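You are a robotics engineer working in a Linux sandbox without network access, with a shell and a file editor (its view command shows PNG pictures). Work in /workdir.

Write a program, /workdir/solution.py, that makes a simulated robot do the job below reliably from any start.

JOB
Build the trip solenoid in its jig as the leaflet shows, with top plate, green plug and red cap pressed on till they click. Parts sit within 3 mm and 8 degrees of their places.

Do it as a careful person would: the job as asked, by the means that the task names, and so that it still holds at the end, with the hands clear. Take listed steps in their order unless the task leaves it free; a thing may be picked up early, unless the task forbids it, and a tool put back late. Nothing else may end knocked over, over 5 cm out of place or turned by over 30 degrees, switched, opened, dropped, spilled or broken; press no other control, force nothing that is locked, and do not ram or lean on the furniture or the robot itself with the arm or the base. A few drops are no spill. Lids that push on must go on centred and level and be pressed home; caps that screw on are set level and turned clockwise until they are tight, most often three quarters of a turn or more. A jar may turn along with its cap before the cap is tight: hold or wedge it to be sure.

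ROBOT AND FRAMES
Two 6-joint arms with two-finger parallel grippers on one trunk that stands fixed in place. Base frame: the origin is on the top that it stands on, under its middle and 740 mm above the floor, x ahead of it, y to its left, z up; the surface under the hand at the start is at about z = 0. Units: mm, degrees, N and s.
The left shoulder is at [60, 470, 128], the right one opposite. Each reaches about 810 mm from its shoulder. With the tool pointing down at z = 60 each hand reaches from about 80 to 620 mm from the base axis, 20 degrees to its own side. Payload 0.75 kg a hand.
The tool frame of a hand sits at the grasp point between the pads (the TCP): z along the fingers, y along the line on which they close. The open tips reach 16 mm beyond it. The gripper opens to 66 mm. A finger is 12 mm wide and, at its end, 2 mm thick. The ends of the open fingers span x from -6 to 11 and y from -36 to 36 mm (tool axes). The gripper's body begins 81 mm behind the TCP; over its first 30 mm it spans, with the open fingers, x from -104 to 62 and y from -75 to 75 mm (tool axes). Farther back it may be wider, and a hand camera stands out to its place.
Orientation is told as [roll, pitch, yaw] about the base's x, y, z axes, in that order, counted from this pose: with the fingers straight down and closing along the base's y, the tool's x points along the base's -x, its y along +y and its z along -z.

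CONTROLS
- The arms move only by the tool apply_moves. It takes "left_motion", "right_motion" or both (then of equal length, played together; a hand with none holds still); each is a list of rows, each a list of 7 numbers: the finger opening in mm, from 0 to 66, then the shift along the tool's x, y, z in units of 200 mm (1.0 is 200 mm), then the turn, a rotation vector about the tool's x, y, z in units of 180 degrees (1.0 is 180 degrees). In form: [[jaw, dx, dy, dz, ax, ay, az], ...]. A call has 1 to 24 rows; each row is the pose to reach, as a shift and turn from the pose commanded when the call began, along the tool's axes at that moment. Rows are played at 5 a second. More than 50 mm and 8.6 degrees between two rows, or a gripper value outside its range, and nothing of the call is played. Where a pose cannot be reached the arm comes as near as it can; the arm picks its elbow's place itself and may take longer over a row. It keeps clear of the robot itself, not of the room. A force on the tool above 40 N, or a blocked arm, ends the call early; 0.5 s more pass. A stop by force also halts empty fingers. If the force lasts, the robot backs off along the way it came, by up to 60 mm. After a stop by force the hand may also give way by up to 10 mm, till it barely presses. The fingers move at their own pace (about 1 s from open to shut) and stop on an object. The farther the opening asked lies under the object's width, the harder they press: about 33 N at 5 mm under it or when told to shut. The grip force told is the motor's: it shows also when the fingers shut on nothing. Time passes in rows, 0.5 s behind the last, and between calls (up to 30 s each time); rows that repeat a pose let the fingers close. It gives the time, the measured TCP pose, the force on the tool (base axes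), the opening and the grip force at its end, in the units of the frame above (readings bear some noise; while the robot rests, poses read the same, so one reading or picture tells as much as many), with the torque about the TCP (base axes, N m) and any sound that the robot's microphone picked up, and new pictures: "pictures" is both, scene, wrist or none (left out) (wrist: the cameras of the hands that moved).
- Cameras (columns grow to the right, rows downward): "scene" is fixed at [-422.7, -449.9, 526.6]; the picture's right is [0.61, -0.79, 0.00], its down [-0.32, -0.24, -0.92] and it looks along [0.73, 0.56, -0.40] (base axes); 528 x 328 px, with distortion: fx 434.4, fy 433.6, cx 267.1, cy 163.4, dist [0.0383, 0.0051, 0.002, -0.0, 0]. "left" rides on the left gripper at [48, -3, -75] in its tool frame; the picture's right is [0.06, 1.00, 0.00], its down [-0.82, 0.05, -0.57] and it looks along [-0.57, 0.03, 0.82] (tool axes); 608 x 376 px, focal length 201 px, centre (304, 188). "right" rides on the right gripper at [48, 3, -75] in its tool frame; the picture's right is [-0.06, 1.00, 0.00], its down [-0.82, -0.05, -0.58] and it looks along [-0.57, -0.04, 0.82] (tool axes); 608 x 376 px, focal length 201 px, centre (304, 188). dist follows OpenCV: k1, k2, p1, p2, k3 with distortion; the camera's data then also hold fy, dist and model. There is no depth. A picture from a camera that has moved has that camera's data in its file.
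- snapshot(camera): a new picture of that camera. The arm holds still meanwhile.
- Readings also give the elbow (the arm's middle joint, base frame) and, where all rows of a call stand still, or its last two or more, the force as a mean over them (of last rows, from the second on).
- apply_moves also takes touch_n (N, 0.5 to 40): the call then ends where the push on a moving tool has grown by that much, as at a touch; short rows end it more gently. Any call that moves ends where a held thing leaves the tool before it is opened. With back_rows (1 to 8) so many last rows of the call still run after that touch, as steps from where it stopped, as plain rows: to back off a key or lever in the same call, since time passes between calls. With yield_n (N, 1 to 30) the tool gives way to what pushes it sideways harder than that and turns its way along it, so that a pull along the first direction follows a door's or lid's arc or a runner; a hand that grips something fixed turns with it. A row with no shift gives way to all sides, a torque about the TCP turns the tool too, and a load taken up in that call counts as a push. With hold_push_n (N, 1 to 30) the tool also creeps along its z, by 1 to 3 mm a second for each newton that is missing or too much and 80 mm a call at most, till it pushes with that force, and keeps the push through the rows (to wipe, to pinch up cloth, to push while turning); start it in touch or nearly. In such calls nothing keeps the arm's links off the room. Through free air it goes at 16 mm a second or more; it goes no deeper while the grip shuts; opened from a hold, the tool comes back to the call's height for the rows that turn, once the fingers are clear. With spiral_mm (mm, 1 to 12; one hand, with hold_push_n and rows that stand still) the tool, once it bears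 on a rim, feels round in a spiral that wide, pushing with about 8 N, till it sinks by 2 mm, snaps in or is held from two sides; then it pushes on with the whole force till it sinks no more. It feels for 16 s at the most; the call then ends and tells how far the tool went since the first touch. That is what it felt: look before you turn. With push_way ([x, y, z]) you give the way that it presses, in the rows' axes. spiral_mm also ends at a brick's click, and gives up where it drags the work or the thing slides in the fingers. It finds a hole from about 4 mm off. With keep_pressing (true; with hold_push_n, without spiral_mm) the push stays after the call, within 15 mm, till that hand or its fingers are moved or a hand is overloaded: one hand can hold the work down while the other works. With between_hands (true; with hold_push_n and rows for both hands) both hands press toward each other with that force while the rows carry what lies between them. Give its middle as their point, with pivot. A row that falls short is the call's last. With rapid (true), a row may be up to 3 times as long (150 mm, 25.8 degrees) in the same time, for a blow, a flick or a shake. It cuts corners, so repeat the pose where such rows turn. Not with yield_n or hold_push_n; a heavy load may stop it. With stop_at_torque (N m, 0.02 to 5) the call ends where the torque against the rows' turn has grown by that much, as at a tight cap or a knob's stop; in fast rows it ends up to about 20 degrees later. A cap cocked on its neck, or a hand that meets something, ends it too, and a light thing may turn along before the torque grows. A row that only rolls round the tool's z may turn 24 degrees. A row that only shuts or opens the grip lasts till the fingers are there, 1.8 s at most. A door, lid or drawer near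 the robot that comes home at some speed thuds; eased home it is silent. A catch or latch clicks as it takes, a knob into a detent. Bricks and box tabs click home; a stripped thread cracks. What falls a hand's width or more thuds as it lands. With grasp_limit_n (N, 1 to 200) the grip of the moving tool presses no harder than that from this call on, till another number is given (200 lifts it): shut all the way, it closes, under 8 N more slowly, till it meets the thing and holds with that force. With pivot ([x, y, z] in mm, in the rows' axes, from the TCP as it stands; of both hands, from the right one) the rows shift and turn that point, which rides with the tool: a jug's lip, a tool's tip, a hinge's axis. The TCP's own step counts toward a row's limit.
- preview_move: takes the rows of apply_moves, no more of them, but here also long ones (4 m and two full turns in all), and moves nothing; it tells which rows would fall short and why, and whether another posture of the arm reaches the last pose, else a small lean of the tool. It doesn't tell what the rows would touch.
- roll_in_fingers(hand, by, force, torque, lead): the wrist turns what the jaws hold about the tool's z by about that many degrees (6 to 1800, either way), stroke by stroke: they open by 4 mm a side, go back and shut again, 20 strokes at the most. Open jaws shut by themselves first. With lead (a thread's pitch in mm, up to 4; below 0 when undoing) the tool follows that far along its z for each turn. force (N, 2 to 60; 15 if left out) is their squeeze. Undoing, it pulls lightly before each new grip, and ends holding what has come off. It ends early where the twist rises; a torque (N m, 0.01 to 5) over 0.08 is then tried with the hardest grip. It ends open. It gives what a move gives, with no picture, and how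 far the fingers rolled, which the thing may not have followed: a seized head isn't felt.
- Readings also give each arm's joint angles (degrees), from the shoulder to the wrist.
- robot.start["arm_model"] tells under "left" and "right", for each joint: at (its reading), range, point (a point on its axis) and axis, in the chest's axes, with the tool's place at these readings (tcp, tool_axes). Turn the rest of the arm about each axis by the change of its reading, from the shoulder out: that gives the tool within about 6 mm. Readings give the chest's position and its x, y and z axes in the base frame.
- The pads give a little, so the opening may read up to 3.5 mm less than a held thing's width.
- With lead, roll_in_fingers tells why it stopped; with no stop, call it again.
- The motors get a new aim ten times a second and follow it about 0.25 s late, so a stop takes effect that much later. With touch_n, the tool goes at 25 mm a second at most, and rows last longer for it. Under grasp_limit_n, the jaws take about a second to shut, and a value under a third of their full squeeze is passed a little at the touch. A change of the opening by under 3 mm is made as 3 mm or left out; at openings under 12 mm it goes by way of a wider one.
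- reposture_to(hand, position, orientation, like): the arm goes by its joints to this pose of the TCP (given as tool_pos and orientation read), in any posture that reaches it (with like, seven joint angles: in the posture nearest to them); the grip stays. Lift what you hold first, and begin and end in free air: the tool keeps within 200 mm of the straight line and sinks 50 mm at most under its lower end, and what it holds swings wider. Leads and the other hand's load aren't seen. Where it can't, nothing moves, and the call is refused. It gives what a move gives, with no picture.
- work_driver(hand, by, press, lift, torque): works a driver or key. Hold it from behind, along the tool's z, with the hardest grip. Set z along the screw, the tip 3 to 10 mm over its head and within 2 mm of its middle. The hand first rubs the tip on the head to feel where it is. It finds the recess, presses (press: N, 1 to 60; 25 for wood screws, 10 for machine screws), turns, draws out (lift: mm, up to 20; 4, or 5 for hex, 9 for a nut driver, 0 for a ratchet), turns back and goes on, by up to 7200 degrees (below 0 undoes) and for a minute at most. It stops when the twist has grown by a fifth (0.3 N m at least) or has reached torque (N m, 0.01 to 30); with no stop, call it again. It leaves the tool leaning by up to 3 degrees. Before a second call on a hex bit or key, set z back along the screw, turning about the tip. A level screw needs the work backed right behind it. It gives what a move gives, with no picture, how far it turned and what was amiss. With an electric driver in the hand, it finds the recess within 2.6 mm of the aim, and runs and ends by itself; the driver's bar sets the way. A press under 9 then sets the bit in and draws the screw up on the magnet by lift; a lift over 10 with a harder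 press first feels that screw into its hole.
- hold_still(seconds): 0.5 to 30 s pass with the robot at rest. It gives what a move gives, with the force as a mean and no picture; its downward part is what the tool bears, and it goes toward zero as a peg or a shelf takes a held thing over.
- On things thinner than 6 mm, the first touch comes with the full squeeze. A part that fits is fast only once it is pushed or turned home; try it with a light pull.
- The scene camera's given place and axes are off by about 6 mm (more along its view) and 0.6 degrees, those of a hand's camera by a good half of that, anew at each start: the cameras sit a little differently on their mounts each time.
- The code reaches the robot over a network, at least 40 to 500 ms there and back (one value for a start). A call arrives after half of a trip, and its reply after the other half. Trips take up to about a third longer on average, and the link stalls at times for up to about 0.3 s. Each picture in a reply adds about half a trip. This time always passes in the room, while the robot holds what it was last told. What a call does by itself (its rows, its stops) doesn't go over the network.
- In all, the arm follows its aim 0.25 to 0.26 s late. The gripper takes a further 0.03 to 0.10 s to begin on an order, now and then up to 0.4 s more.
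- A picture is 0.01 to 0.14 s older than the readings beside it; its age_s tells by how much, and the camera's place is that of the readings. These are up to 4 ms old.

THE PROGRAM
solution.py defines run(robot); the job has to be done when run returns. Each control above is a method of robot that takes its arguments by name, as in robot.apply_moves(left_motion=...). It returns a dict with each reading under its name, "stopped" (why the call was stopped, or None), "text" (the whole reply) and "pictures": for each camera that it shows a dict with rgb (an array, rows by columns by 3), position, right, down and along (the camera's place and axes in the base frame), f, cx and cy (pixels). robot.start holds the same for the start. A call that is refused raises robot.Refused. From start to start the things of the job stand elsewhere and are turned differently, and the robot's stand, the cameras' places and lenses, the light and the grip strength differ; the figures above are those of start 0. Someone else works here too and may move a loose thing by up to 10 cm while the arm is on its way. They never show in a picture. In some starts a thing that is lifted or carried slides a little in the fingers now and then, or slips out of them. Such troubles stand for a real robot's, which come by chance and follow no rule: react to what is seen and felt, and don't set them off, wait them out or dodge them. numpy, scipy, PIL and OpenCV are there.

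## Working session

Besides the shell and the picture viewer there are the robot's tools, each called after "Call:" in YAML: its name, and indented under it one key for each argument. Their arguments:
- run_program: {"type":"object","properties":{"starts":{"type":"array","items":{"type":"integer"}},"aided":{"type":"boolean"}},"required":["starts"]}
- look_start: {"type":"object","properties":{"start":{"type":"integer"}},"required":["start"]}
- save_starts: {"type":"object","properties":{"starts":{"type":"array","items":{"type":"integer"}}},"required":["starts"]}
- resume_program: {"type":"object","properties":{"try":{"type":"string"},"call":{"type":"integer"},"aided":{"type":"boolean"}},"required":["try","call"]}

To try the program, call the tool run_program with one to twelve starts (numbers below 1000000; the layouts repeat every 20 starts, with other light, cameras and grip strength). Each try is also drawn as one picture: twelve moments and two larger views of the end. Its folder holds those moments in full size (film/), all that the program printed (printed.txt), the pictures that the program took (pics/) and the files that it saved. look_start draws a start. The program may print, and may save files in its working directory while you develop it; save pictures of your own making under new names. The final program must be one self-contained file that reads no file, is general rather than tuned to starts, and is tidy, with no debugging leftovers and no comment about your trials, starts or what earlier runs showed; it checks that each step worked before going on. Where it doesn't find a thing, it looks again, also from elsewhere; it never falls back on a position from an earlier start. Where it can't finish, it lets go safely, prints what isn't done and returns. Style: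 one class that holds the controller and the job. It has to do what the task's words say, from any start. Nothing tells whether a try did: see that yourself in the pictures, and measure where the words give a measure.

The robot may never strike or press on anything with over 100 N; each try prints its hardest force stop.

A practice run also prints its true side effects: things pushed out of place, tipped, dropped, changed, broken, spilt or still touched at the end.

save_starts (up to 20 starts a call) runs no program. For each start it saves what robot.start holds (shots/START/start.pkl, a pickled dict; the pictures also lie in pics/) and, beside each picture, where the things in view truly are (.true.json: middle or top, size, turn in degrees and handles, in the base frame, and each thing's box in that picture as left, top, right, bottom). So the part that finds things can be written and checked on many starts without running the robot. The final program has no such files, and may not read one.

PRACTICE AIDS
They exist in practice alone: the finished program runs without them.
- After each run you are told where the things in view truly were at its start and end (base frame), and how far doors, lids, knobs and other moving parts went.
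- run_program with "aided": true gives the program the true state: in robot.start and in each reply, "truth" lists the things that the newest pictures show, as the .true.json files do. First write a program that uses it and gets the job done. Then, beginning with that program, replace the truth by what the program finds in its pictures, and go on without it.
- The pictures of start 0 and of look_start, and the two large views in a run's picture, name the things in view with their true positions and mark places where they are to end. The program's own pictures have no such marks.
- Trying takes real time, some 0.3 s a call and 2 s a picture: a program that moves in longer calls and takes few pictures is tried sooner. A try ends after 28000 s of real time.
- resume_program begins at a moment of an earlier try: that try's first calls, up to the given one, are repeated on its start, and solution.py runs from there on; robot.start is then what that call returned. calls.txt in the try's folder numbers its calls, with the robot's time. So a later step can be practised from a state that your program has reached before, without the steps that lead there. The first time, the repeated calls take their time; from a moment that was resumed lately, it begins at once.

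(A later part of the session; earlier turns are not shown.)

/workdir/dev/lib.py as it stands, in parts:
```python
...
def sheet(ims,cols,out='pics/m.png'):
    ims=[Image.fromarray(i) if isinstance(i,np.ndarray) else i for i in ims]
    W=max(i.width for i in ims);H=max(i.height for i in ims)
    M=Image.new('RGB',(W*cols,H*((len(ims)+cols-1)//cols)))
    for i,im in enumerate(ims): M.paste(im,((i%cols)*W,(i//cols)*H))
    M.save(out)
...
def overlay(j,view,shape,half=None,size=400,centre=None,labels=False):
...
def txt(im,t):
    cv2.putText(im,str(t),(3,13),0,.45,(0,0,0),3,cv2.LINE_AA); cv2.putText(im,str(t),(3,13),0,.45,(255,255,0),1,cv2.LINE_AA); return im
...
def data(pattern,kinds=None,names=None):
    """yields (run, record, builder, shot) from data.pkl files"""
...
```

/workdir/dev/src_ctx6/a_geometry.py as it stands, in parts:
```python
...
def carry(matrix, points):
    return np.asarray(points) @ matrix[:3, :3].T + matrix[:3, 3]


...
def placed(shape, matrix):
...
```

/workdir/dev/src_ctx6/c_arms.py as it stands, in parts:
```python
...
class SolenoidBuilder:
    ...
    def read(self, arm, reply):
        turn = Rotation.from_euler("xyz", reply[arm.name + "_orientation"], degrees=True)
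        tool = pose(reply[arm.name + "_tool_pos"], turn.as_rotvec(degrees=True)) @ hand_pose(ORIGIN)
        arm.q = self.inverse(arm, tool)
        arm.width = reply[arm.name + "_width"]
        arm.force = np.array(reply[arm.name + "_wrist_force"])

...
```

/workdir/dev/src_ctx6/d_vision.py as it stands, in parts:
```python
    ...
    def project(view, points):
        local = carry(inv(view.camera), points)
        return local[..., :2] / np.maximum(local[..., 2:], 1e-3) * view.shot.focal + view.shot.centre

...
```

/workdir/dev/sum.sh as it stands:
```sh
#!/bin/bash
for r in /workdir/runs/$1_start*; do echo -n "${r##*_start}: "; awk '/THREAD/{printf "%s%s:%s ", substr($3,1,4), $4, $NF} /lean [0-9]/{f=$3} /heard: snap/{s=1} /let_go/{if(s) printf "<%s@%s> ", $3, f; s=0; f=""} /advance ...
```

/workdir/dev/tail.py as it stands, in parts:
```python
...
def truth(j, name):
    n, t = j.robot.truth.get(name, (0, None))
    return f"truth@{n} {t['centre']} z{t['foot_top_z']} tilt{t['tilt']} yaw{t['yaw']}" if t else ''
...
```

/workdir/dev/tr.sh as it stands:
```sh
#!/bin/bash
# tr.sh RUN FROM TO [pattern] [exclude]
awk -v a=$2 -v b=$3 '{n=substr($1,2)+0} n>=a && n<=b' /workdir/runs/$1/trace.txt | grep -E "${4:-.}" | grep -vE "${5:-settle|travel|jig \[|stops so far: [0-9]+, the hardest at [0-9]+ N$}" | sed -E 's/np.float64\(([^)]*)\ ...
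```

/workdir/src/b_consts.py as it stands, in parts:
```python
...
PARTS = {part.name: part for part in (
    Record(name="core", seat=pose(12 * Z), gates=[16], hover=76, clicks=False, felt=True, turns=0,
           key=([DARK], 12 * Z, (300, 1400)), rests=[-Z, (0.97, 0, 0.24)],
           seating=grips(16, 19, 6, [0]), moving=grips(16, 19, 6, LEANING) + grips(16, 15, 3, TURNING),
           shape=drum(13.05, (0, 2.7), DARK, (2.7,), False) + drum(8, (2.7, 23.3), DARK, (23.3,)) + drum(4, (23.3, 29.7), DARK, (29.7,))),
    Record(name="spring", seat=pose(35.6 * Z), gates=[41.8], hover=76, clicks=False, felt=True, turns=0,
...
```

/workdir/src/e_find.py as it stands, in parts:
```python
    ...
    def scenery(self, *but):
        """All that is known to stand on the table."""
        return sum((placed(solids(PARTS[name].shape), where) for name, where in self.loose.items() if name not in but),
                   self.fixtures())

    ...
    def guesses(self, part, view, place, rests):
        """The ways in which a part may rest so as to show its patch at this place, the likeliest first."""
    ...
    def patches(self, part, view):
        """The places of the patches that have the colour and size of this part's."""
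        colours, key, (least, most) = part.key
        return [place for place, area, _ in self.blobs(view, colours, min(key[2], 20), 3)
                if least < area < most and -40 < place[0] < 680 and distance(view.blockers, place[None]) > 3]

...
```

Call:
run_program:
  starts: [11,13,16,0,1,2,3,5]
  aided: true

```text
start 11: the program ran to its end; ended at 687 s after 295 calls; force stops 0; side effects: none; picture: runs/029_start11/film.png
truly, at the start (base frame, mm): iron core middle [255.0, 126.0, 16.0], turned -3.0 degrees; return spring middle [376.0, 297.0, 8.0], turned -54.0 degrees; solenoid coil middle [326.0, 229.0, 24.0], turned -180.0 degrees; solenoid plunger middle [280.0, 194.0, 24.0], turned 11.0 degrees; top plate middle [402.0, -42.0, 8.0], turned -159.0 degrees; terminal plug middle [202.0, 24.0, 7.0], turned -168.0 degrees; striker cap middle [271.0, 54.0, 9.0], turned -86.0 degrees; solenoid yoke middle [342.0, 100.0, 41.0], turned -90.0 degrees; leaflet middle [612.0, 115.0, 133.0], turned -74.0 degrees
truly, at the end (base frame, mm): solenoid coil middle [342.0, 99.0, 40.0], turned -89.0 degrees; top plate middle [350.0, 100.0, 73.0], turned -90.0 degrees; terminal plug middle [320.0, 99.0, 43.0], turned 91.0 degrees; striker cap middle [350.0, 100.0, 99.0], turned -153.0 degrees; solenoid yoke middle [342.0, 100.0, 41.0], turned -90.0 degrees
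Trying again: the right arm was stopped (stopped in row 4 (right hand): the held thing left the tool; the commanded pose is now the measured one)
The solenoid is built.
calls 295 t 687.1 cpu 32 seated ['core', 'spring', 'coil', 'plunger', 'plate', 'plug', 'cap']

start 13: the program ran to its end; ended at 723 s after 300 calls; force stops 0; side effects: none; picture: runs/029_start13/film.png
truly, at the start (base frame, mm): iron core middle [204.0, 187.0, 16.0], turned 54.0 degrees; return spring middle [162.0, -102.0, 8.0], turned -108.0 degrees; solenoid coil middle [286.0, 210.0, 24.0], turned 86.0 degrees; solenoid plunger middle [8.0, 116.0, 24.0], turned 135.0 degrees; top plate middle [300.0, -105.0, 8.0], turned -121.0 degrees; terminal plug middle [320.0, 91.0, 7.0], turned -29.0 degrees; striker cap middle [110.0, 123.0, 9.0], turned 58.0 degrees; leaflet middle [492.0, 141.0, 133.0], turned -84.0 degrees
truly, at the end (base frame, mm): solenoid coil middle [242.0, 99.0, 40.0], turned -90.0 degrees; top plate middle [250.0, 100.0, 73.0], turned -90.0 degrees; terminal plug middle [220.0, 99.0, 43.0], turned 90.0 degrees; striker cap middle [251.0, 100.0, 99.0], turned 58.0 degrees; solenoid yoke middle [242.0, 100.0, 41.0], turned -90.0 degrees; leaflet middle [492.0, 141.0, 133.0], turned -84.0 degrees
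Trying again: the core is not where it was
The solenoid is built.
calls 300 t 723.0 cpu 30 seated ['core', 'spring', 'coil', 'plunger', 'plate', 'plug', 'cap']

start 16: the program ran to its end; ended at 581 s after 275 calls; force stops 0; side effects: none; picture: runs/029_start16/film.png
truly, at the start (base frame, mm): iron core middle [181.0, 285.0, 16.0], turned -70.0 degrees; return spring middle [360.0, 198.0, 8.0], turned 119.0 degrees; solenoid coil middle [398.0, 453.0, 24.0], turned 42.0 degrees; solenoid plunger middle [452.0, 171.0, 24.0], turned 124.0 degrees; top plate middle [274.0, -17.0, 8.0], turned -103.0 degrees; terminal plug middle [426.0, -214.0, 7.0], turned -31.0 degrees; striker cap middle [158.0, -102.0, 9.0], turned -113.0 degrees
truly, at the end (base frame, mm): solenoid coil middle [341.0, 101.0, 40.0], turned -90.0 degrees; top plate middle [350.0, 100.0, 73.0], turned -90.0 degrees; terminal plug middle [319.0, 101.0, 43.0], turned 90.0 degrees; striker cap middle [350.0, 100.0, 99.0], turned 112.0 degrees; solenoid yoke middle [342.0, 100.0, 41.0], turned -90.0 degrees
Trying again: the coil is turned otherwise
The solenoid is built.
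calls 275 t 580.7 cpu 25 seated ['core', 'spring', 'coil', 'plunger', 'plate', 'plug', 'cap']

start 0: the program ran to its end; ended at 1138 s after 518 calls; force stops 0; side effects: none; picture: runs/029_start0/film.png
truly, at the start (base frame, mm): iron core middle [272.0, 44.0, 16.0], turned -66.0 degrees; return spring middle [360.0, -120.0, 8.0], turned -20.0 degrees; solenoid coil middle [215.0, 229.0, 24.0], turned 73.0 degrees; solenoid plunger middle [143.0, -105.0, 24.0], turned 98.0 degrees; top plate middle [342.0, -270.0, 8.0], turned 27.0 degrees; terminal plug middle [338.0, -73.0, 7.0], turned -34.0 degrees; striker cap middle [209.0, -145.0, 9.0], turned 147.0 degrees; solenoid yoke middle [342.0, 50.0, 41.0], turned -90.0 degrees; leaflet middle [604.0, 113.0, 133.0], turned -105.0 degrees
truly, at the end (base frame, mm): solenoid coil middle [342.0, 50.0, 40.0], turned -90.0 degrees; top plate middle [350.0, 50.0, 73.0], turned 90.0 degrees; terminal plug middle [320.0, 50.0, 43.0], turned 90.0 degrees; striker cap middle [350.0, 50.0, 99.0], turned 162.0 degrees; solenoid yoke middle [342.0, 50.0, 41.0], turned -90.0 degrees
Trying again: the spring is not where it was
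Trying again: the spring does not go in
The solenoid is built.
calls 518 t 1138.1 cpu 44 seated ['core', 'spring', 'coil', 'plunger', 'plate', 'plug', 'cap']

start 1: the program ran to its end; ended at 700 s after 314 calls; force stops 0; side effects: none; picture: runs/029_start1/film.png
truly, at the start (base frame, mm): iron core middle [322.0, -225.0, 16.0], turned 76.0 degrees; return spring middle [451.0, -54.0, 8.0], turned 118.0 degrees; solenoid coil middle [393.0, -152.0, 24.0], turned -98.0 degrees; solenoid plunger middle [454.0, 47.0, 24.0], turned -45.0 degrees; top plate middle [282.0, 68.0, 8.0], turned 133.0 degrees; terminal plug middle [300.0, -323.0, 7.0], turned 109.0 degrees; striker cap middle [203.0, -162.0, 9.0], turned 32.0 degrees; solenoid yoke middle [342.0, -50.0, 41.0], turned -90.0 degrees; leaflet middle [580.0, -152.0, 133.0], turned -90.0 degrees
truly, at the end (base frame, mm): solenoid coil middle [341.0, -50.0, 40.0], turned -89.0 degrees; solenoid plunger middle [350.0, -50.0, 76.0], turned -91.0 degrees; top plate middle [350.0, -50.0, 73.0], turned 90.0 degrees; terminal plug middle [319.0, -50.0, 43.0], turned -91.0 degrees; striker cap middle [350.0, -50.0, 99.0], turned 32.0 degrees; solenoid yoke middle [341.0, -50.0, 41.0], turned -90.0 degrees; leaflet middle [580.0, -152.0, 133.0], turned -90.0 degrees
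The solenoid is built.
calls 314 t 700.0 cpu 28 seated ['core', 'spring', 'coil', 'plunger', 'plate', 'plug', 'cap']

start 2: the program ran to its end; ended at 745 s after 308 calls; force stops 0; side effects: none; picture: runs/029_start2/film.png
truly, at the start (base frame, mm): iron core middle [110.0, 66.0, 16.0], turned -39.0 degrees; return spring middle [201.0, -65.0, 8.0], turned 69.0 degrees; solenoid coil middle [150.0, 153.0, 24.0], turned -83.0 degrees; solenoid plunger middle [130.0, -40.0, 24.0], turned 27.0 degrees; top plate middle [174.0, -142.0, 8.0], turned -160.0 degrees; terminal plug middle [69.0, -135.0, 7.0], turned 129.0 degrees; striker cap middle [279.0, -60.0, 9.0], turned -19.0 degrees; leaflet middle [443.0, 58.0, 133.0], turned -85.0 degrees; solenoid yoke middle [192.0, 50.0, 41.0], turned -90.0 degrees
truly, at the end (base frame, mm): solenoid coil middle [191.0, 49.0, 40.0], turned -90.0 degrees; solenoid plunger middle [200.0, 49.0, 76.0], turned 43.0 degrees; top plate middle [200.0, 50.0, 73.0], turned -90.0 degrees; terminal plug middle [170.0, 49.0, 43.0], turned -90.0 degrees; striker cap middle [200.0, 49.0, 99.0], turned -4.0 degrees; solenoid yoke middle [192.0, 50.0, 41.0], turned -90.0 degrees; leaflet middle [443.0, 58.0, 133.0], turned -85.0 degrees
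Trying again: the coil is not where it was
Trying again: the coil is not in the hand
Trying again: the coil is not in the hand
Trying again: the coil is not in the hand
Trying again: the coil is not in the hand
Trying again: the coil is not in the hand
The solenoid is built.
calls 308 t 745.1 cpu 57 seated ['core', 'spring', 'coil', 'plunger', 'plate', 'plug', 'cap']

start 3: the program ran to its end; ended at 593 s after 239 calls; force stops 0; side effects: none; picture: runs/029_start3/film.png
truly, at the start (base frame, mm): iron core middle [149.0, 104.0, 16.0], turned 14.0 degrees; return spring middle [337.0, 121.0, 8.0], turned -165.0 degrees; solenoid coil middle [312.0, 199.0, 24.0], turned 176.0 degrees; solenoid plunger middle [293.0, 130.0, 24.0], turned 119.0 degrees; top plate middle [105.0, -124.0, 8.0], turned -163.0 degrees; terminal plug middle [274.0, -36.0, 7.0], turned 30.0 degrees; striker cap middle [417.0, 191.0, 9.0], turned -47.0 degrees; solenoid yoke middle [342.0, 50.0, 41.0], turned -90.0 degrees; leaflet middle [572.0, 102.0, 133.0], turned -88.0 degrees
truly, at the end (base frame, mm): solenoid coil middle [341.0, 50.0, 40.0], turned -90.0 degrees; top plate middle [350.0, 50.0, 73.0], turned -90.0 degrees; terminal plug middle [320.0, 50.0, 43.0], turned 90.0 degrees; striker cap middle [350.0, 50.0, 99.0], turned -62.0 degrees; solenoid yoke middle [342.0, 50.0, 41.0], turned -90.0 degrees
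The solenoid is built.
calls 239 t 592.5 cpu 27 seated ['core', 'spring', 'coil', 'plunger', 'plate', 'plug', 'cap']

start 5: the program ran to its end; ended at 760 s after 317 calls; force stops 0; side effects: none; picture: runs/029_start5/film.png
truly, at the start (base frame, mm): iron core middle [373.0, 36.0, 16.0], turned -145.0 degrees; return spring middle [189.0, 315.0, 8.0], turned 73.0 degrees; solenoid coil middle [249.0, -24.0, 24.0], turned -160.0 degrees; solenoid plunger middle [356.0, -138.0, 24.0], turned 170.0 degrees; top plate middle [355.0, -65.0, 8.0], turned 74.0 degrees; terminal plug middle [301.0, -156.0, 7.0], turned 43.0 degrees; striker cap middle [144.0, -157.0, 9.0], turned 36.0 degrees; solenoid yoke middle [292.0, 100.0, 41.0], turned -90.0 degrees; leaflet middle [567.0, 101.0, 133.0], turned -101.0 degrees
truly, at the end (base frame, mm): solenoid coil middle [291.0, 99.0, 40.0], turned -89.0 degrees; top plate middle [300.0, 100.0, 73.0], turned 90.0 degrees; terminal plug middle [270.0, 99.0, 43.0], turned 91.0 degrees; striker cap middle [300.0, 99.0, 99.0], turned 30.0 degrees; solenoid yoke middle [291.0, 100.0, 41.0], turned -90.0 degrees
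The solenoid is built.
calls 317 t 760.3 cpu 29 seated ['core', 'spring', 'coil', 'plunger', 'plate', 'plug', 'cap']
```

```bash
cd /workdir; dev/sum.sh 029; n=$(grep "STATE coil" runs/029_start2/trace.txt | sed 's/\[\([0-9]*\).*/\1/'); W=200 dev/tr.sh 029_start2 $n $((n+75)) 'PLAN|EXAM|advance SETB|hold w|track|cand'; grep -n "left_width\|right_width" runs/029_start2/calls.txt | head -2
```

```text
0: core16:4 !SB !SB spri42:2 coil73:4 coil52:9 coil36:5 plun64:2 plat100:6 plat92:2 plat73:29 <plate@19> plug40:2 <plug@16> cap100:2 <cap@16> 
1: core16:3 spri42:3 coil73:12 coil52:5 coil36:4 plun64:5 plat100:4 plat92:4 plat73:25 <plate@25> plug40:3 <plug@13> cap100:3 <cap@10> 
11: core16:2 spri42:2 coil73:6 coil52:5 coil36:5 plun64:2 !SB plat100:5 plat92:5 plat73:2 <plate@13> plug40:2 <plug@10> cap100:10 <cap@19> 
13: !SB core16:10 spri42:4 coil73:3 coil52:4 coil36:4 coil23:12 plun64:2 plat100:2 plat92:3 plat73:12 <plate@22> plug40:5 <plug@10> cap100:2 <cap@10> 
16: core16:7 spri42:3 !SB coil73:2 coil52:9 coil36:11 plun64:3 plat100:6 plat92:4 plat73:14 <plate@28> plug40:7 <plug@19> cap100:5 <cap@16> 
2: core16:3 spri42:2 !SB !SB !SB !SB !SB !SB coil73:2 coil52:10 coil36:4 plun64:3 plat100:12 plat92:2 plat73:5 <plate@19> plug40:5 <plug@10> cap100:4 <cap@10> 
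3: core16:3 spri42:7 coil73:8 coil52:4 coil36:0 plun64:2 plat100:2 plat92:2 plat73:3 <plate@13> plug40:2 <plug@10> cap100:2 <cap@10> 
5: core16:3 spri42:4 coil73:12 coil52:3 coil36:5 plun64:2 plat100:5 plat92:5 plat73:15 <plate@22> plug40:2 <plug@16> cap100:2 <cap@25> 
[66] PLAN coil left seats cost 2.0 tilt 0
[69] track coil [150.3 139.57 0.91] moved [-3.59 -10.92 0.86 1.14] score 0.02 sup 0.07/387 truth@69 [86, 228, 24] z[0, 48] tilt0 yaw-84.0
[69] advance SETBACK the coil is not where it was
[73] EXAMINE coil [153.9 150.49 0.05] -> None [] truth@73 [86, 228, 24] z[0, 48] tilt0 yaw-84.0
[75] cand coil [(0.68, 93, 230)]
[76] EXAMINE coil [93.11 230.3 48.05] -> [90.29 234.37 48.07] up [-0. 0. -1.] [(0.58, 0), (0.57, 0), (0.57, 0), (0.56, 0), (0.56, 0)] truth@76 [86, 228, 24] z[0, 48] tilt0 yaw-84.0
[76] PLAN coil left [240. 240. 21.] cost 15.7 tilt 40
[78] track coil [88.66 231.02 46.37] moved [-1.63 -3.35 -1.7 0.72] score 0.69 sup 0.86/254 truth@78 [86, 228, 24] z[0, 48] tilt0 yaw-84.0
[79] track coil [88.94 231.36 46.17] moved [0.28 0.33 -0.2 -0.08] score 0.70 sup 0.88/318 truth@79 [86, 228, 24] z[0, 48] tilt0 yaw-84.0
[80] track coil [88.76 231.67 46.62] moved [-0.18 0.31 0.45 0.11] score 0.72 sup 0.85/244 truth@80 [86, 228, 24] z[0, 48] tilt0 yaw-84.0
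[81] advance SETBACK the coil is not in the hand
[86] cand coil [(0.76, 90, 231), (0.71, 88, 232)]
[87] EXAMINE coil [89.82 230.6 48.05] -> [90.95 234.37 48.07] up [-0. 0. -1.] [(0.55, 0), (0.55, 0), (0.55, 0), (0.52, 0), (0.52, 0)] truth@87 [86, 228, 24] z[0, 48] tilt0 yaw-83.0
[87] PLAN coil left [240. 240. 21.] cost 15.7 tilt 40
[89] track coil [89.27 230.79 46.05] moved [-1.68 -3.59 -2.02 0.43] score 0.66 sup 0.83/256 truth@89 [86, 228, 24] z[0, 48] tilt0 yaw-83.0
[90] track coil [89.29 230.96 46.24] moved [0.02 0.17 0.19 0.12] score 0.66 sup 0.82/256 truth@90 [86, 228, 24] z[0, 48] tilt0 yaw-83.0
[91] track coil [89.25 231.5 46.57] moved [-0.04 0.54 0.33 -0.02] score 0.73 sup 0.88/243 truth@91 [86, 228, 24] z[0, 48] tilt0 yaw-83.0
[93] advance SETBACK the coil is not in the hand
[98] cand coil [(0.75, 90, 221), (0.74, 91, 223)]
[99] EXAMINE coil [89.77 220.8 48.05] -> [94.5 224.19 48.07] up [-0. 0. -1.] [(0.6, 0), (0.6, 0), (0.59, 0), (0.56, 0), (0.56, 0)] truth@99 [90, 218, 24] z[0, 48] tilt0 yaw-86.0
[99] PLAN coil left [240. 240. 21.] cost 15.7 tilt 40
[101] track coil [92.92 220.64 46.31] moved [-1.58 -3.55 -1.76 0.28] score 0.68 sup 0.85/254 truth@101 [90, 218, 24] z[0, 48] tilt0 yaw-86.0
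[102] track coil [92.81 221.26 46.5 ] moved [-0.11 0.61 0.19 0.12] score 0.69 sup 0.86/318 truth@102 [90, 218, 24] z[0, 48] tilt0 yaw-86.0
[103] track coil [92.86 221.53 46.42] moved [0.05 0.28 -0.08 -0.07] score 0.72 sup 0.86/263 truth@103 [90, 218, 24] z[0, 48] tilt0 yaw-86.0
[105] advance SETBACK the coil is not in the hand
[110] cand coil [(0.78, 95, 234), (0.72, 94, 236)]
[111] EXAMINE coil [94.51 233.8 48.05] -> [96.58 237.49 48.07] up [-0. 0. -1.] [(0.55, 0), (0.55, 0), (0.55, 0), (0.53, 0), (0.53, 0)] truth@111 [92, 231, 24] z[0, 48] tilt0 yaw-83.0
[111] PLAN coil left [240. 240. 21.] cost 15.7 tilt 40
[113] track coil [94.32 233.81 46.22] moved [-2.26 -3.68 -1.85 0.7 ] score 0.65 sup 0.82/252 truth@113 [92, 231, 24] z[0, 48] tilt0 yaw-83.0
[114] track coil [94.68 234.09 46.32] moved [0.36 0.28 0.1 0.01] score 0.71 sup 0.88/318 truth@114 [92, 231, 24] z[0, 48] tilt0 yaw-83.0
[115] track coil [94.7 234.22 46.36] moved [0.03 0.13 0.04 0.02] score 0.72 sup 0.85/246 truth@115 [92, 231, 24] z[0, 48] tilt0 yaw-83.0
[116] advance SETBACK the coil is not in the hand
[121] cand coil [(0.79, 95, 222), (0.73, 94, 223)]
[122] EXAMINE coil [94.6 222.39 0.05] -> [98.6 227.17 48.06] up [-0. 0. -1.] [(0.61, 0), (0.61, 0), (0.61, 0), (0.57, 0), (0.57, 0)] truth@122 [94, 221, 24] z[0, 48] tilt0 yaw-85.0
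[122] PLAN coil left [240. 240. 21.] cost 15.7 tilt 40
[124] track coil [96.94 223.51 46.26] moved [-1.66 -3.66 -1.8 0.34] score 0.66 sup 0.83/254 truth@124 [94, 221, 24] z[0, 48] tilt0 yaw-85.0
[125] track coil [96.95 223.88 46.42] moved [0. 0.37 0.15 0.02] score 0.68 sup 0.84/256 truth@125 [94, 221, 24] z[0, 48] tilt0 yaw-85.0
[126] track coil [97.03 224.19 46.66] moved [0.08 0.31 0.24 0.11] score 0.71 sup 0.85/263 truth@126 [94, 221, 24] z[0, 48] tilt0 yaw-85.0
[128] advance SETBACK the coil is not in the hand
[133] cand coil [(0.77, 96, 224), (0.74, 97, 225)]
[134] EXAMINE coil [95.72 223.51 48.05] -> [99.5 226.93 0.07] up [0. -0. 1.] [(0.72, 0), (0.57, 180), (0.56, 180), (0.56, 180), (0.53, 180)] truth@134 [95, 221, 24] z[0, 48] tilt0 yaw-85.0
[134] PLAN coil left seats cost 2.0 tilt 0
[136] track coil [98.65 224.53 -2.89] moved [-0.85 -2.4 -2.96 0.34] score 0.75 sup 0.81/378 truth@136 [95, 221, 24] z[0, 48] tilt0 yaw-85.0
[137] track coil [98.83 225.01 -2.88] moved [0.17 0.48 0.02 -0.04] score 0.77 sup 0.86/368 truth@137 [95, 221, 24] z[0, 48] tilt0 yaw-85.0
[138] track coil [99.12 225.32 -2.41] moved [0.29 0.31 0.46 0.09] score 0.76 sup 0.83/350 truth@138 [95, 221, 24] z[0, 48] tilt0 yaw-85.0
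```

```bash
cd /workdir && n=$(grep "STATE spring" runs/029_start0/trace.txt | sed 's/\[\([0-9]*\).*/\1/'); W=170 dev/tr.sh 029_start0 $n $((n+290)) 'PLAN|EXAM|advance SETB|hold w|track|cand|FEEL|SLID|THREAD' | head -50
```

```text
[47] PLAN spring right [190. 0. 0.] cost 8.2 tilt 0
[49] track spring [358.33 -122.79 0.2 ] moved [-0.21 -3.8 0.2 -0. ] score 0.51 sup 0.76/103 truth@49 [360, -120, 8] z[0, 16] tilt0 yaw-20.0
[50] track spring [359.1 -122.17 -3.47] moved [0.77 0.62 -3.67 0. ] score 0.51 sup 0.71/103 truth@50 [360, -120, 8] z[0, 16] tilt0 yaw-20.0
[51] track spring [358.08 -123.2 -1.61] moved [-1.02 -1.02 1.86 -0. ] score 0.70 sup 0.89/102 truth@51 [360, -120, 8] z[0, 16] tilt0 yaw-20.0
[53] hold w12.8 [1.29 0.02 20.72] axis [0.37 0.29] d [-0.18 0.09 0.01 -0.08 -0.21 -0.01] sup 0.86/90 truth@53 [361, -120, 8] z[0, 16] tilt0 yaw-20.0
[54] hold w12.8 [1.29 0.1 20.74] axis [0.53 0.08] d [-0. 0.07 0.01 -0.21 -0.16 -0.01] sup 0.89/90 truth@54 [360, -121, 35] z[27, 44] tilt1 yaw-20.0
[55] hold w12.8 [1.28 0.12 20.73] axis [0.58 0.13] d [-0.01 0.02 -0. 0.05 -0.04 -0. ] sup 0.92/91 truth@55 [191, -1, 59] z[51, 68] tilt1 yaw-5.0
[61] track spring [191.1 1.06 -0.84] moved [1.1 1.13 -0.84 0. ] score 0.50 sup 0.74/104 truth@61 [191, 0, 8] z[0, 16] tilt0 yaw-4.0
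[61] PLAN spring left seats cost 3.2 tilt 0
[63] cand spring [(0.76, 268, 25), (0.57, 27, -104)]
[63] track spring [193. 2.93 0. ] moved [3. 3. 0. 0.] score 0.00 sup 0.00/103 truth@63 [267, 28, 8] z[0, 16] tilt0 yaw-5.0
[63] advance SETBACK the spring is not where it was
[67] EXAMINE spring [190. -0.07 0. ] -> None [] truth@67 [267, 28, 8] z[0, 16] tilt0 yaw-5.0
[70] cand spring [(0.72, 267, 25), (0.68, 273, 35)]
[71] EXAMINE spring [266.77 25.21 0. ] -> [272.16 32.41 6.8 ] up [-0.76 -0.65 -0. ] [(0.7, 0), (0.69, 180), (0.64, 177), (0.63, 12), (0.62, 90)] truth@71 [267, 28, 8] z[0
[71] PLAN spring left [310. 260. 0.] cost 9.4 tilt 50
[73] track spring [275.21 32.22 6.02] moved [3.05 -0.19 -0.79 -0.74] score 0.57 sup 0.68/102 truth@73 [267, 28, 8] z[0, 16] tilt0 yaw-5.0
[74] track spring [277.2 34.48 5.47] moved [1.99 2.26 -0.55 4.59] score 0.43 sup 0.53/103 truth@74 [267, 28, 8] z[0, 16] tilt0 yaw-5.0
[75] track spring [277.54 34.95 5.27] moved [0.34 0.47 -0.2 -0.71] score 0.31 sup 0.56/105 truth@75 [267, 28, 8] z[0, 16] tilt0 yaw-5.0
[81] hold w13.0 [-2.55 -0.14 21.97] axis [36.58 0.28] d [0.04 -0.11 0.03 0.16 0.33 0.16] sup 0.53/95 truth@81 [267, 26, 8] z[0, 16] tilt1 yaw-6.0
[82] hold w13.0 [-2.48 0. 22.01] axis [36.3 0.31] d [0.07 0.14 0.03 -0.03 0.37 0.07] sup 0.62/98 truth@82 [267, 27, 35] z[27, 43] tilt1 yaw-5.0
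[84] hold w13.0 [-2.62 -0. 22. ] axis [36.27 0.16] d [-0.14 -0. -0.01 -0.09 0.03 -0.13] sup 0.59/95 truth@84 [313, 259, 70] z[60, 80] tilt90 yaw-105.0
[92] track spring [314.6 260.31 -0.7 ] moved [4.39 0.56 -0.7 0. ] score 0.45 sup 0.66/105 truth@92 [313, 262, 7] z[-3, 16] tilt90 yaw-106.0
[92] PLAN spring left seats cost 3.2 tilt 0
[93] track spring [311.21 259.15 -0.23] moved [0.99 -0.61 -0.23 -0. ] score 0.40 sup 0.62/105 truth@93 [313, 262, 7] z[-3, 16] tilt90 yaw-106.0
[94] track spring [311.31 259.64 -0.56] moved [0.11 0.5 -0.33 0. ] score 0.31 sup 0.47/103 truth@94 [313, 262, 7] z[-3, 16] tilt90 yaw-106.0
[95] track spring [310.44 260.38 -0.73] moved [-0.87 0.74 -0.18 0. ] score 0.32 sup 0.48/103 truth@95 [313, 262, 7] z[-3, 16] tilt90 yaw-106.0
[99] hold w12.2 [1.75 -0.03 22.52] axis [0.01 -0.29] d [-0.03 -0.06 -0. -0.12 0.07 0. ] sup 0.61/79 truth@99 [313, 259, 7] z[-3, 16] tilt90 yaw-134.0
[100] hold w12.2 [1.81 -0.14 22.52] axis [-0.09 -0.51] d [0.06 -0.1 -0. -0.22 0.1 0.01] sup 0.51/78 truth@100 [315, 259, 46] z[36, 55] tilt90 yaw-134.0
[101] hold w12.1 [1.75 -0.3 22.53] axis [0.25 -0.25] d [-0.06 -0.16 0.01 0.26 -0.34 0.01] sup 0.50/82 truth@101 [351, 46, 81] z[71, 90] tilt91 yaw-179.0
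[108] FEEL spring [0.86 -0.05 -1.69] rise -1.00
[109] hold w12.1 [2.59 -0.36 20.84] axis [0.04 -0.24] d [-0.02 -0.01 0. 0.01 0.21 -0.05] sup 0.50/84 truth@109 [351, 44, 49] z[40, 58] tilt91 yaw-179.0
[115] hold w12.1 [2.65 -0.36 20.84] axis [-0.01 -0.42] d [0.06 -0. -0. -0.18 0.05 -0. ] sup 0.56/86 truth@115 [351, 44, 49] z[39, 58] tilt91 yaw-179.0
[125] hold w12.1 [2.43 -0.5 20.84] axis [0.16 -0.54] d [-0.22 -0.14 0. -0.12 -0.16 -0.02] sup 0.52/85 truth@125 [351, 44, 49] z[40, 59] tilt91 yaw-180.0
[134] hold w12.1 [2.45 -0.73 20.85] axis [0.22 -0.46] d [0.02 -0.23 0.01 0.08 -0.07 -0.03] sup 0.60/84 truth@134 [352, 46, 49] z[40, 58] tilt91 yaw-180.0
[144] hold w12.1 [2.52 -0.6 20.84] axis [0.15 -0.46] d [0.07 0.12 -0.01 -0. 0.07 0.01] sup 0.52/85 truth@144 [351, 46, 49] z[40, 58] tilt91 yaw-180.0
[157] hold w12.1 [2.4 -0.76 20.85] axis [0.38 -0.29] d [-0.12 -0.15 0. 0.17 -0.23 -0.01] sup 0.62/84 truth@157 [350, 46, 50] z[40, 59] tilt91 yaw180.0
[171] hold w12.1 [2.41 -0.75 20.84] axis [0.28 -0.23] d [0.02 0.01 -0. 0.06 0.1 0. ] sup 0.60/84 truth@171 [350, 45, 49] z[40, 58] tilt92 yaw180.0
[183] hold w12.1 [2.63 -0.41 20.84] axis [-0.14 -0.44] d [0.22 0.34 -0. -0.21 0.41 0.03] sup 0.49/86 truth@183 [350, 43, 49] z[40, 58] tilt91 yaw-180.0
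[194] hold w12.1 [2.68 -0.47 20.84] axis [-0.2 -0.42] d [0.05 -0.06 0. 0.03 0.06 -0.01] sup 0.45/85 truth@194 [351, 43, 49] z[40, 58] tilt90 yaw-180.0
[202] advance SETBACK the spring does not go in
[206] hold w12.1 [2.74 -0.31 20.84] axis [-0.15 -0.66] d [0.07 0.16 0. -0.25 -0.05 0.02] sup 0.43/82 truth@206 [313, 257, 63] z[54, 72] tilt91 yaw-135.0
[213] track spring [313.27 258.65 -0.3 ] moved [2.66 -0.28 -0.3 -0. ] score 0.45 sup 0.65/105 truth@213 [314, 258, 7] z[-3, 16] tilt90 yaw-135.0
[214] EXAMINE spring [310.61 258.93 0. ] -> [319.91 253.33 6.8 ] up [-0.74 0.68 -0. ] [(0.6, 0), (0.58, 175), (0.52, 4), (0.52, 165), (0.5, 177)] truth@214 [314, 258, 7] 
[214] PLAN spring left [220. 100. 6.8] cost 14.6 tilt 0
[215] track spring [319.87 252.18 6.07] moved [-0.04 -1.16 -0.73 -1.13] score 0.47 sup 0.61/98 truth@215 [314, 258, 7] z[-3, 16] tilt90 yaw-135.0
[216] track spring [319.81 251.45 3.5 ] moved [-0.06 -0.72 -2.57 1.12] score 0.40 sup 0.51/97 truth@216 [314, 258, 7] z[-3, 16] tilt90 yaw-135.0
[217] track spring [320.23 250.84 4.28] moved [0.43 -0.61 0.78 -2.93] score 0.55 sup 0.65/95 truth@217 [314, 258, 7] z[-3, 16] tilt90 yaw-135.0
[219] hold w12.4 [-7.27 -0.19 14.51] axis [57.29 0.48] d [0.05 -0.14 0.05 0.03 0.3 0.13] sup 0.56/73 truth@219 [314, 258, 7] z[-2, 16] tilt90 yaw-136.0
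[220] hold w12.4 [-7.18 -0.3 14.56] axis [57.29 0.7 ] d [0.08 -0.11 0.05 0.02 0.32 0.22] sup 0.61/72 truth@220 [314, 258, 44] z[35, 53] tilt90 yaw-136.0
```

```bash
cd /workdir && cat > dev/q11.py <<'E'
exec(open('/workdir/dev/lib.py').read())
ims=[]
for run,d,j,shot in data('029_start0',['track','examine'],['spring']):
    if d.pose is None: continue
    view=j.view(shot); c=j.project(view,carry(d.pose,8*Z))
    sc=300/60; M=np.array([[-sc,0,(c[0]+30)*sc],[0,-sc,(c[1]+30)*sc]],float)
    im=cv2.warpAffine((255*(shot.rgb/255.)**.75).astype('uint8'),M,(300,300),flags=cv2.INTER_CUBIC)
    ims.append(cv2.resize(txt(im,f"{d.n} {d.kind} true tilt {d.truth['spring']['tilt']}"),(220,220)))
sheet(ims[:24],6)
E
python dev/q11.py
```

```text
Traceback (most recent call last):
  File "/workdir/dev/q11.py", line 8, in <module>
    ims.append(cv2.resize(txt(im,f"{d.n} {d.kind} true tilt {d.truth['spring']['tilt']}"),(220,220)))
                                                             ~~~~~~~^^^^^^^^^^
KeyError: 'spring'
```

```bash
cd /workdir && sed -i "s/d.truth\['spring'\]\['tilt'\]/d.truth.get('spring',{}).get('tilt')/" dev/q11.py && python dev/q11.py
```

```text
(no output)
```

View /workdir/pics/m.png

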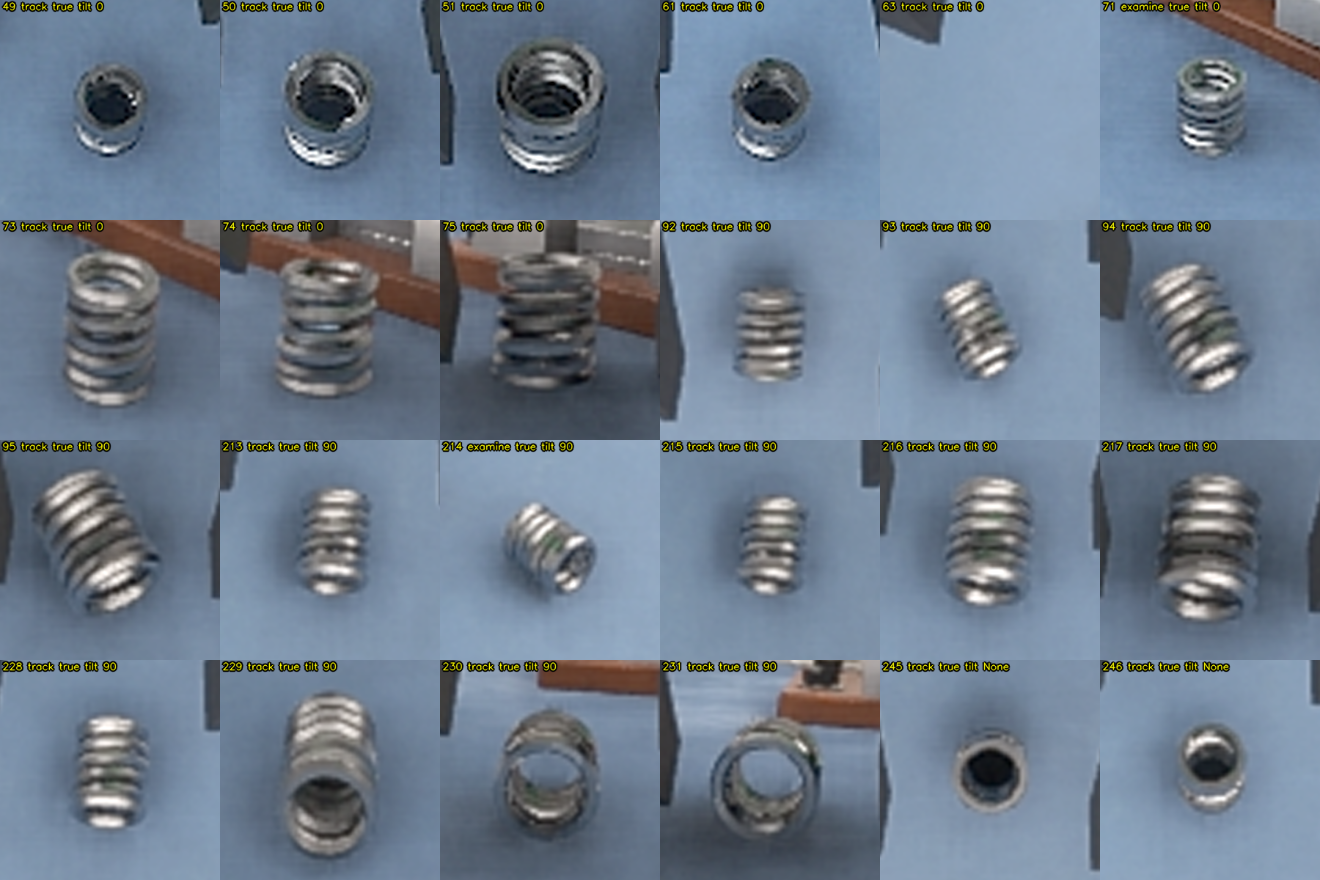

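```bash
cd /workdir && cat > dev/q11.py <<'E'
exec(open('/workdir/dev/lib.py').read())
ims=[]
for run,d,j,shot in data('029_start2',['examine'],['coil']):
    view=j.view(shot,j.scenery('coil')); part=PARTS['coil']
    ims.append(txt(overlay(j,view,placed(part.shape,d.pose),size=300),d.n))
    ims.append(txt(overlay(j,view,placed(part.shape,d.pose),size=300,labels=True),d.n))
    for place in j.patches(part,view):
        G=j.guesses(part,view,place,part.rests)
        print(d.n,place,[(round(s,2),int(p[2,2])) for s,p in G[:14]])
sheet(ims[:4]+ims[-2:],6)
E
python dev/q11.py | sed 's/np.float64//g; s/np.float32//g' | cut -c1-260
```

```text
76 [148.25 115.85  20.  ] [((0.63), 0), ((0.61), -1), ((0.61), 0), ((0.6), 0), ((0.6), 0), ((0.59), -1), ((0.59), 0), ((0.59), 0), ((0.59), -1), ((0.57), 0), ((0.57), 0), ((0.56), 0), ((0.56), -1), ((0.55), 0)]
76 [ 79.84 223.12  20.  ] [((0.72), -1), ((0.71), -1), ((0.69), 0), ((0.69), -1), ((0.68), -1), ((0.68), -1), ((0.68), -1), ((0.67), -1), ((0.67), -1), ((0.67), -1), ((0.67), 0), ((0.67), -1), ((0.67), -1), ((0.67), -1)]
87 [146.43 115.85  20.  ] [((0.62), 0), ((0.6), -1), ((0.6), 0), ((0.59), 0), ((0.59), 0), ((0.58), -1), ((0.58), 0), ((0.58), -1), ((0.58), 0), ((0.57), 0), ((0.57), 0), ((0.56), -1), ((0.55), 0), ((0.55), 0)]
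87 [ 80.33 223.8   20.  ] [((0.71), -1), ((0.71), -1), ((0.7), -1), ((0.7), 0), ((0.68), -1), ((0.68), -1), ((0.68), -1), ((0.68), -1), ((0.67), -1), ((0.67), -1), ((0.67), -1), ((0.66), 1), ((0.66), -1), ((0.66), -1)]
99 [147.4  114.51  20.  ] [((0.65), -1), ((0.63), 0), ((0.62), 0), ((0.61), 0), ((0.61), -1), ((0.6), 0), ((0.6), 0), ((0.59), 0), ((0.58), -1), ((0.58), -1), ((0.57), 0), ((0.57), 0), ((0.57), -1), ((0.56), 0)]
99 [ 84.44 213.75  20.  ] [((0.71), -1), ((0.71), -1), ((0.7), -1), ((0.7), -1), ((0.69), -1), ((0.69), -1), ((0.68), 0), ((0.68), -1), ((0.68), -1), ((0.67), -1), ((0.67), -1), ((0.67), -1), ((0.67), 1), ((0.67), -1)]
111 [146.95 117.    20.  ] [((0.56), 0), ((0.55), 0), ((0.55), 0), ((0.55), 0), ((0.53), 0), ((0.53), 0), ((0.53), 0), ((0.53), 0), ((0.52), 0), ((0.52), 0), ((0.52), 0), ((0.52), 0), ((0.52), 0), ((0.52), 0)]
111 [ 85.98 226.94  20.  ] [((0.71), -1), ((0.69), -1), ((0.69), -1), ((0.68), 0), ((0.68), -1), ((0.68), -1), ((0.68), -1), ((0.67), -1), ((0.67), -1), ((0.67), 1), ((0.67), -1), ((0.67), -1), ((0.67), -1), ((0.66), -1)]
122 [147.62 115.01  20.  ] [((0.63), -1), ((0.62), 0), ((0.61), 0), ((0.61), 0), ((0.61), 0), ((0.61), -1), ((0.6), 0), ((0.59), 0), ((0.57), -1), ((0.57), 0), ((0.57), -1), ((0.57), 0), ((0.57), -1), ((0.56), -1)]
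122 [ 88.59 217.08  20.  ] [((0.72), -1), ((0.71), -1), ((0.71), -1), ((0.69), 0), ((0.69), -1), ((0.69), -1), ((0.68), -1), ((0.68), -1), ((0.68), -1), ((0.68), -1), ((0.68), -1), ((0.67), 1), ((0.67), 1), ((0.67), 1)]
134 [148.22 114.8   20.  ] [((0.65), -1), ((0.62), 0), ((0.62), -1), ((0.61), 0), ((0.61), 0), ((0.6), 0), ((0.6), 0), ((0.59), 0), ((0.59), -1), ((0.58), -1), ((0.58), -1), ((0.58), 0), ((0.57), 0), ((0.57), 0)]
134 [ 89.3  216.76  20.  ] [((0.71), -1), ((0.71), -1), ((0.71), -1), ((0.69), -1), ((0.68), 0), ((0.68), -1), ((0.68), -1), ((0.68), -1), ((0.68), -1), ((0.68), 1), ((0.67), -1), ((0.67), -1), ((0.67), 1), ((0.67), -1)]
```

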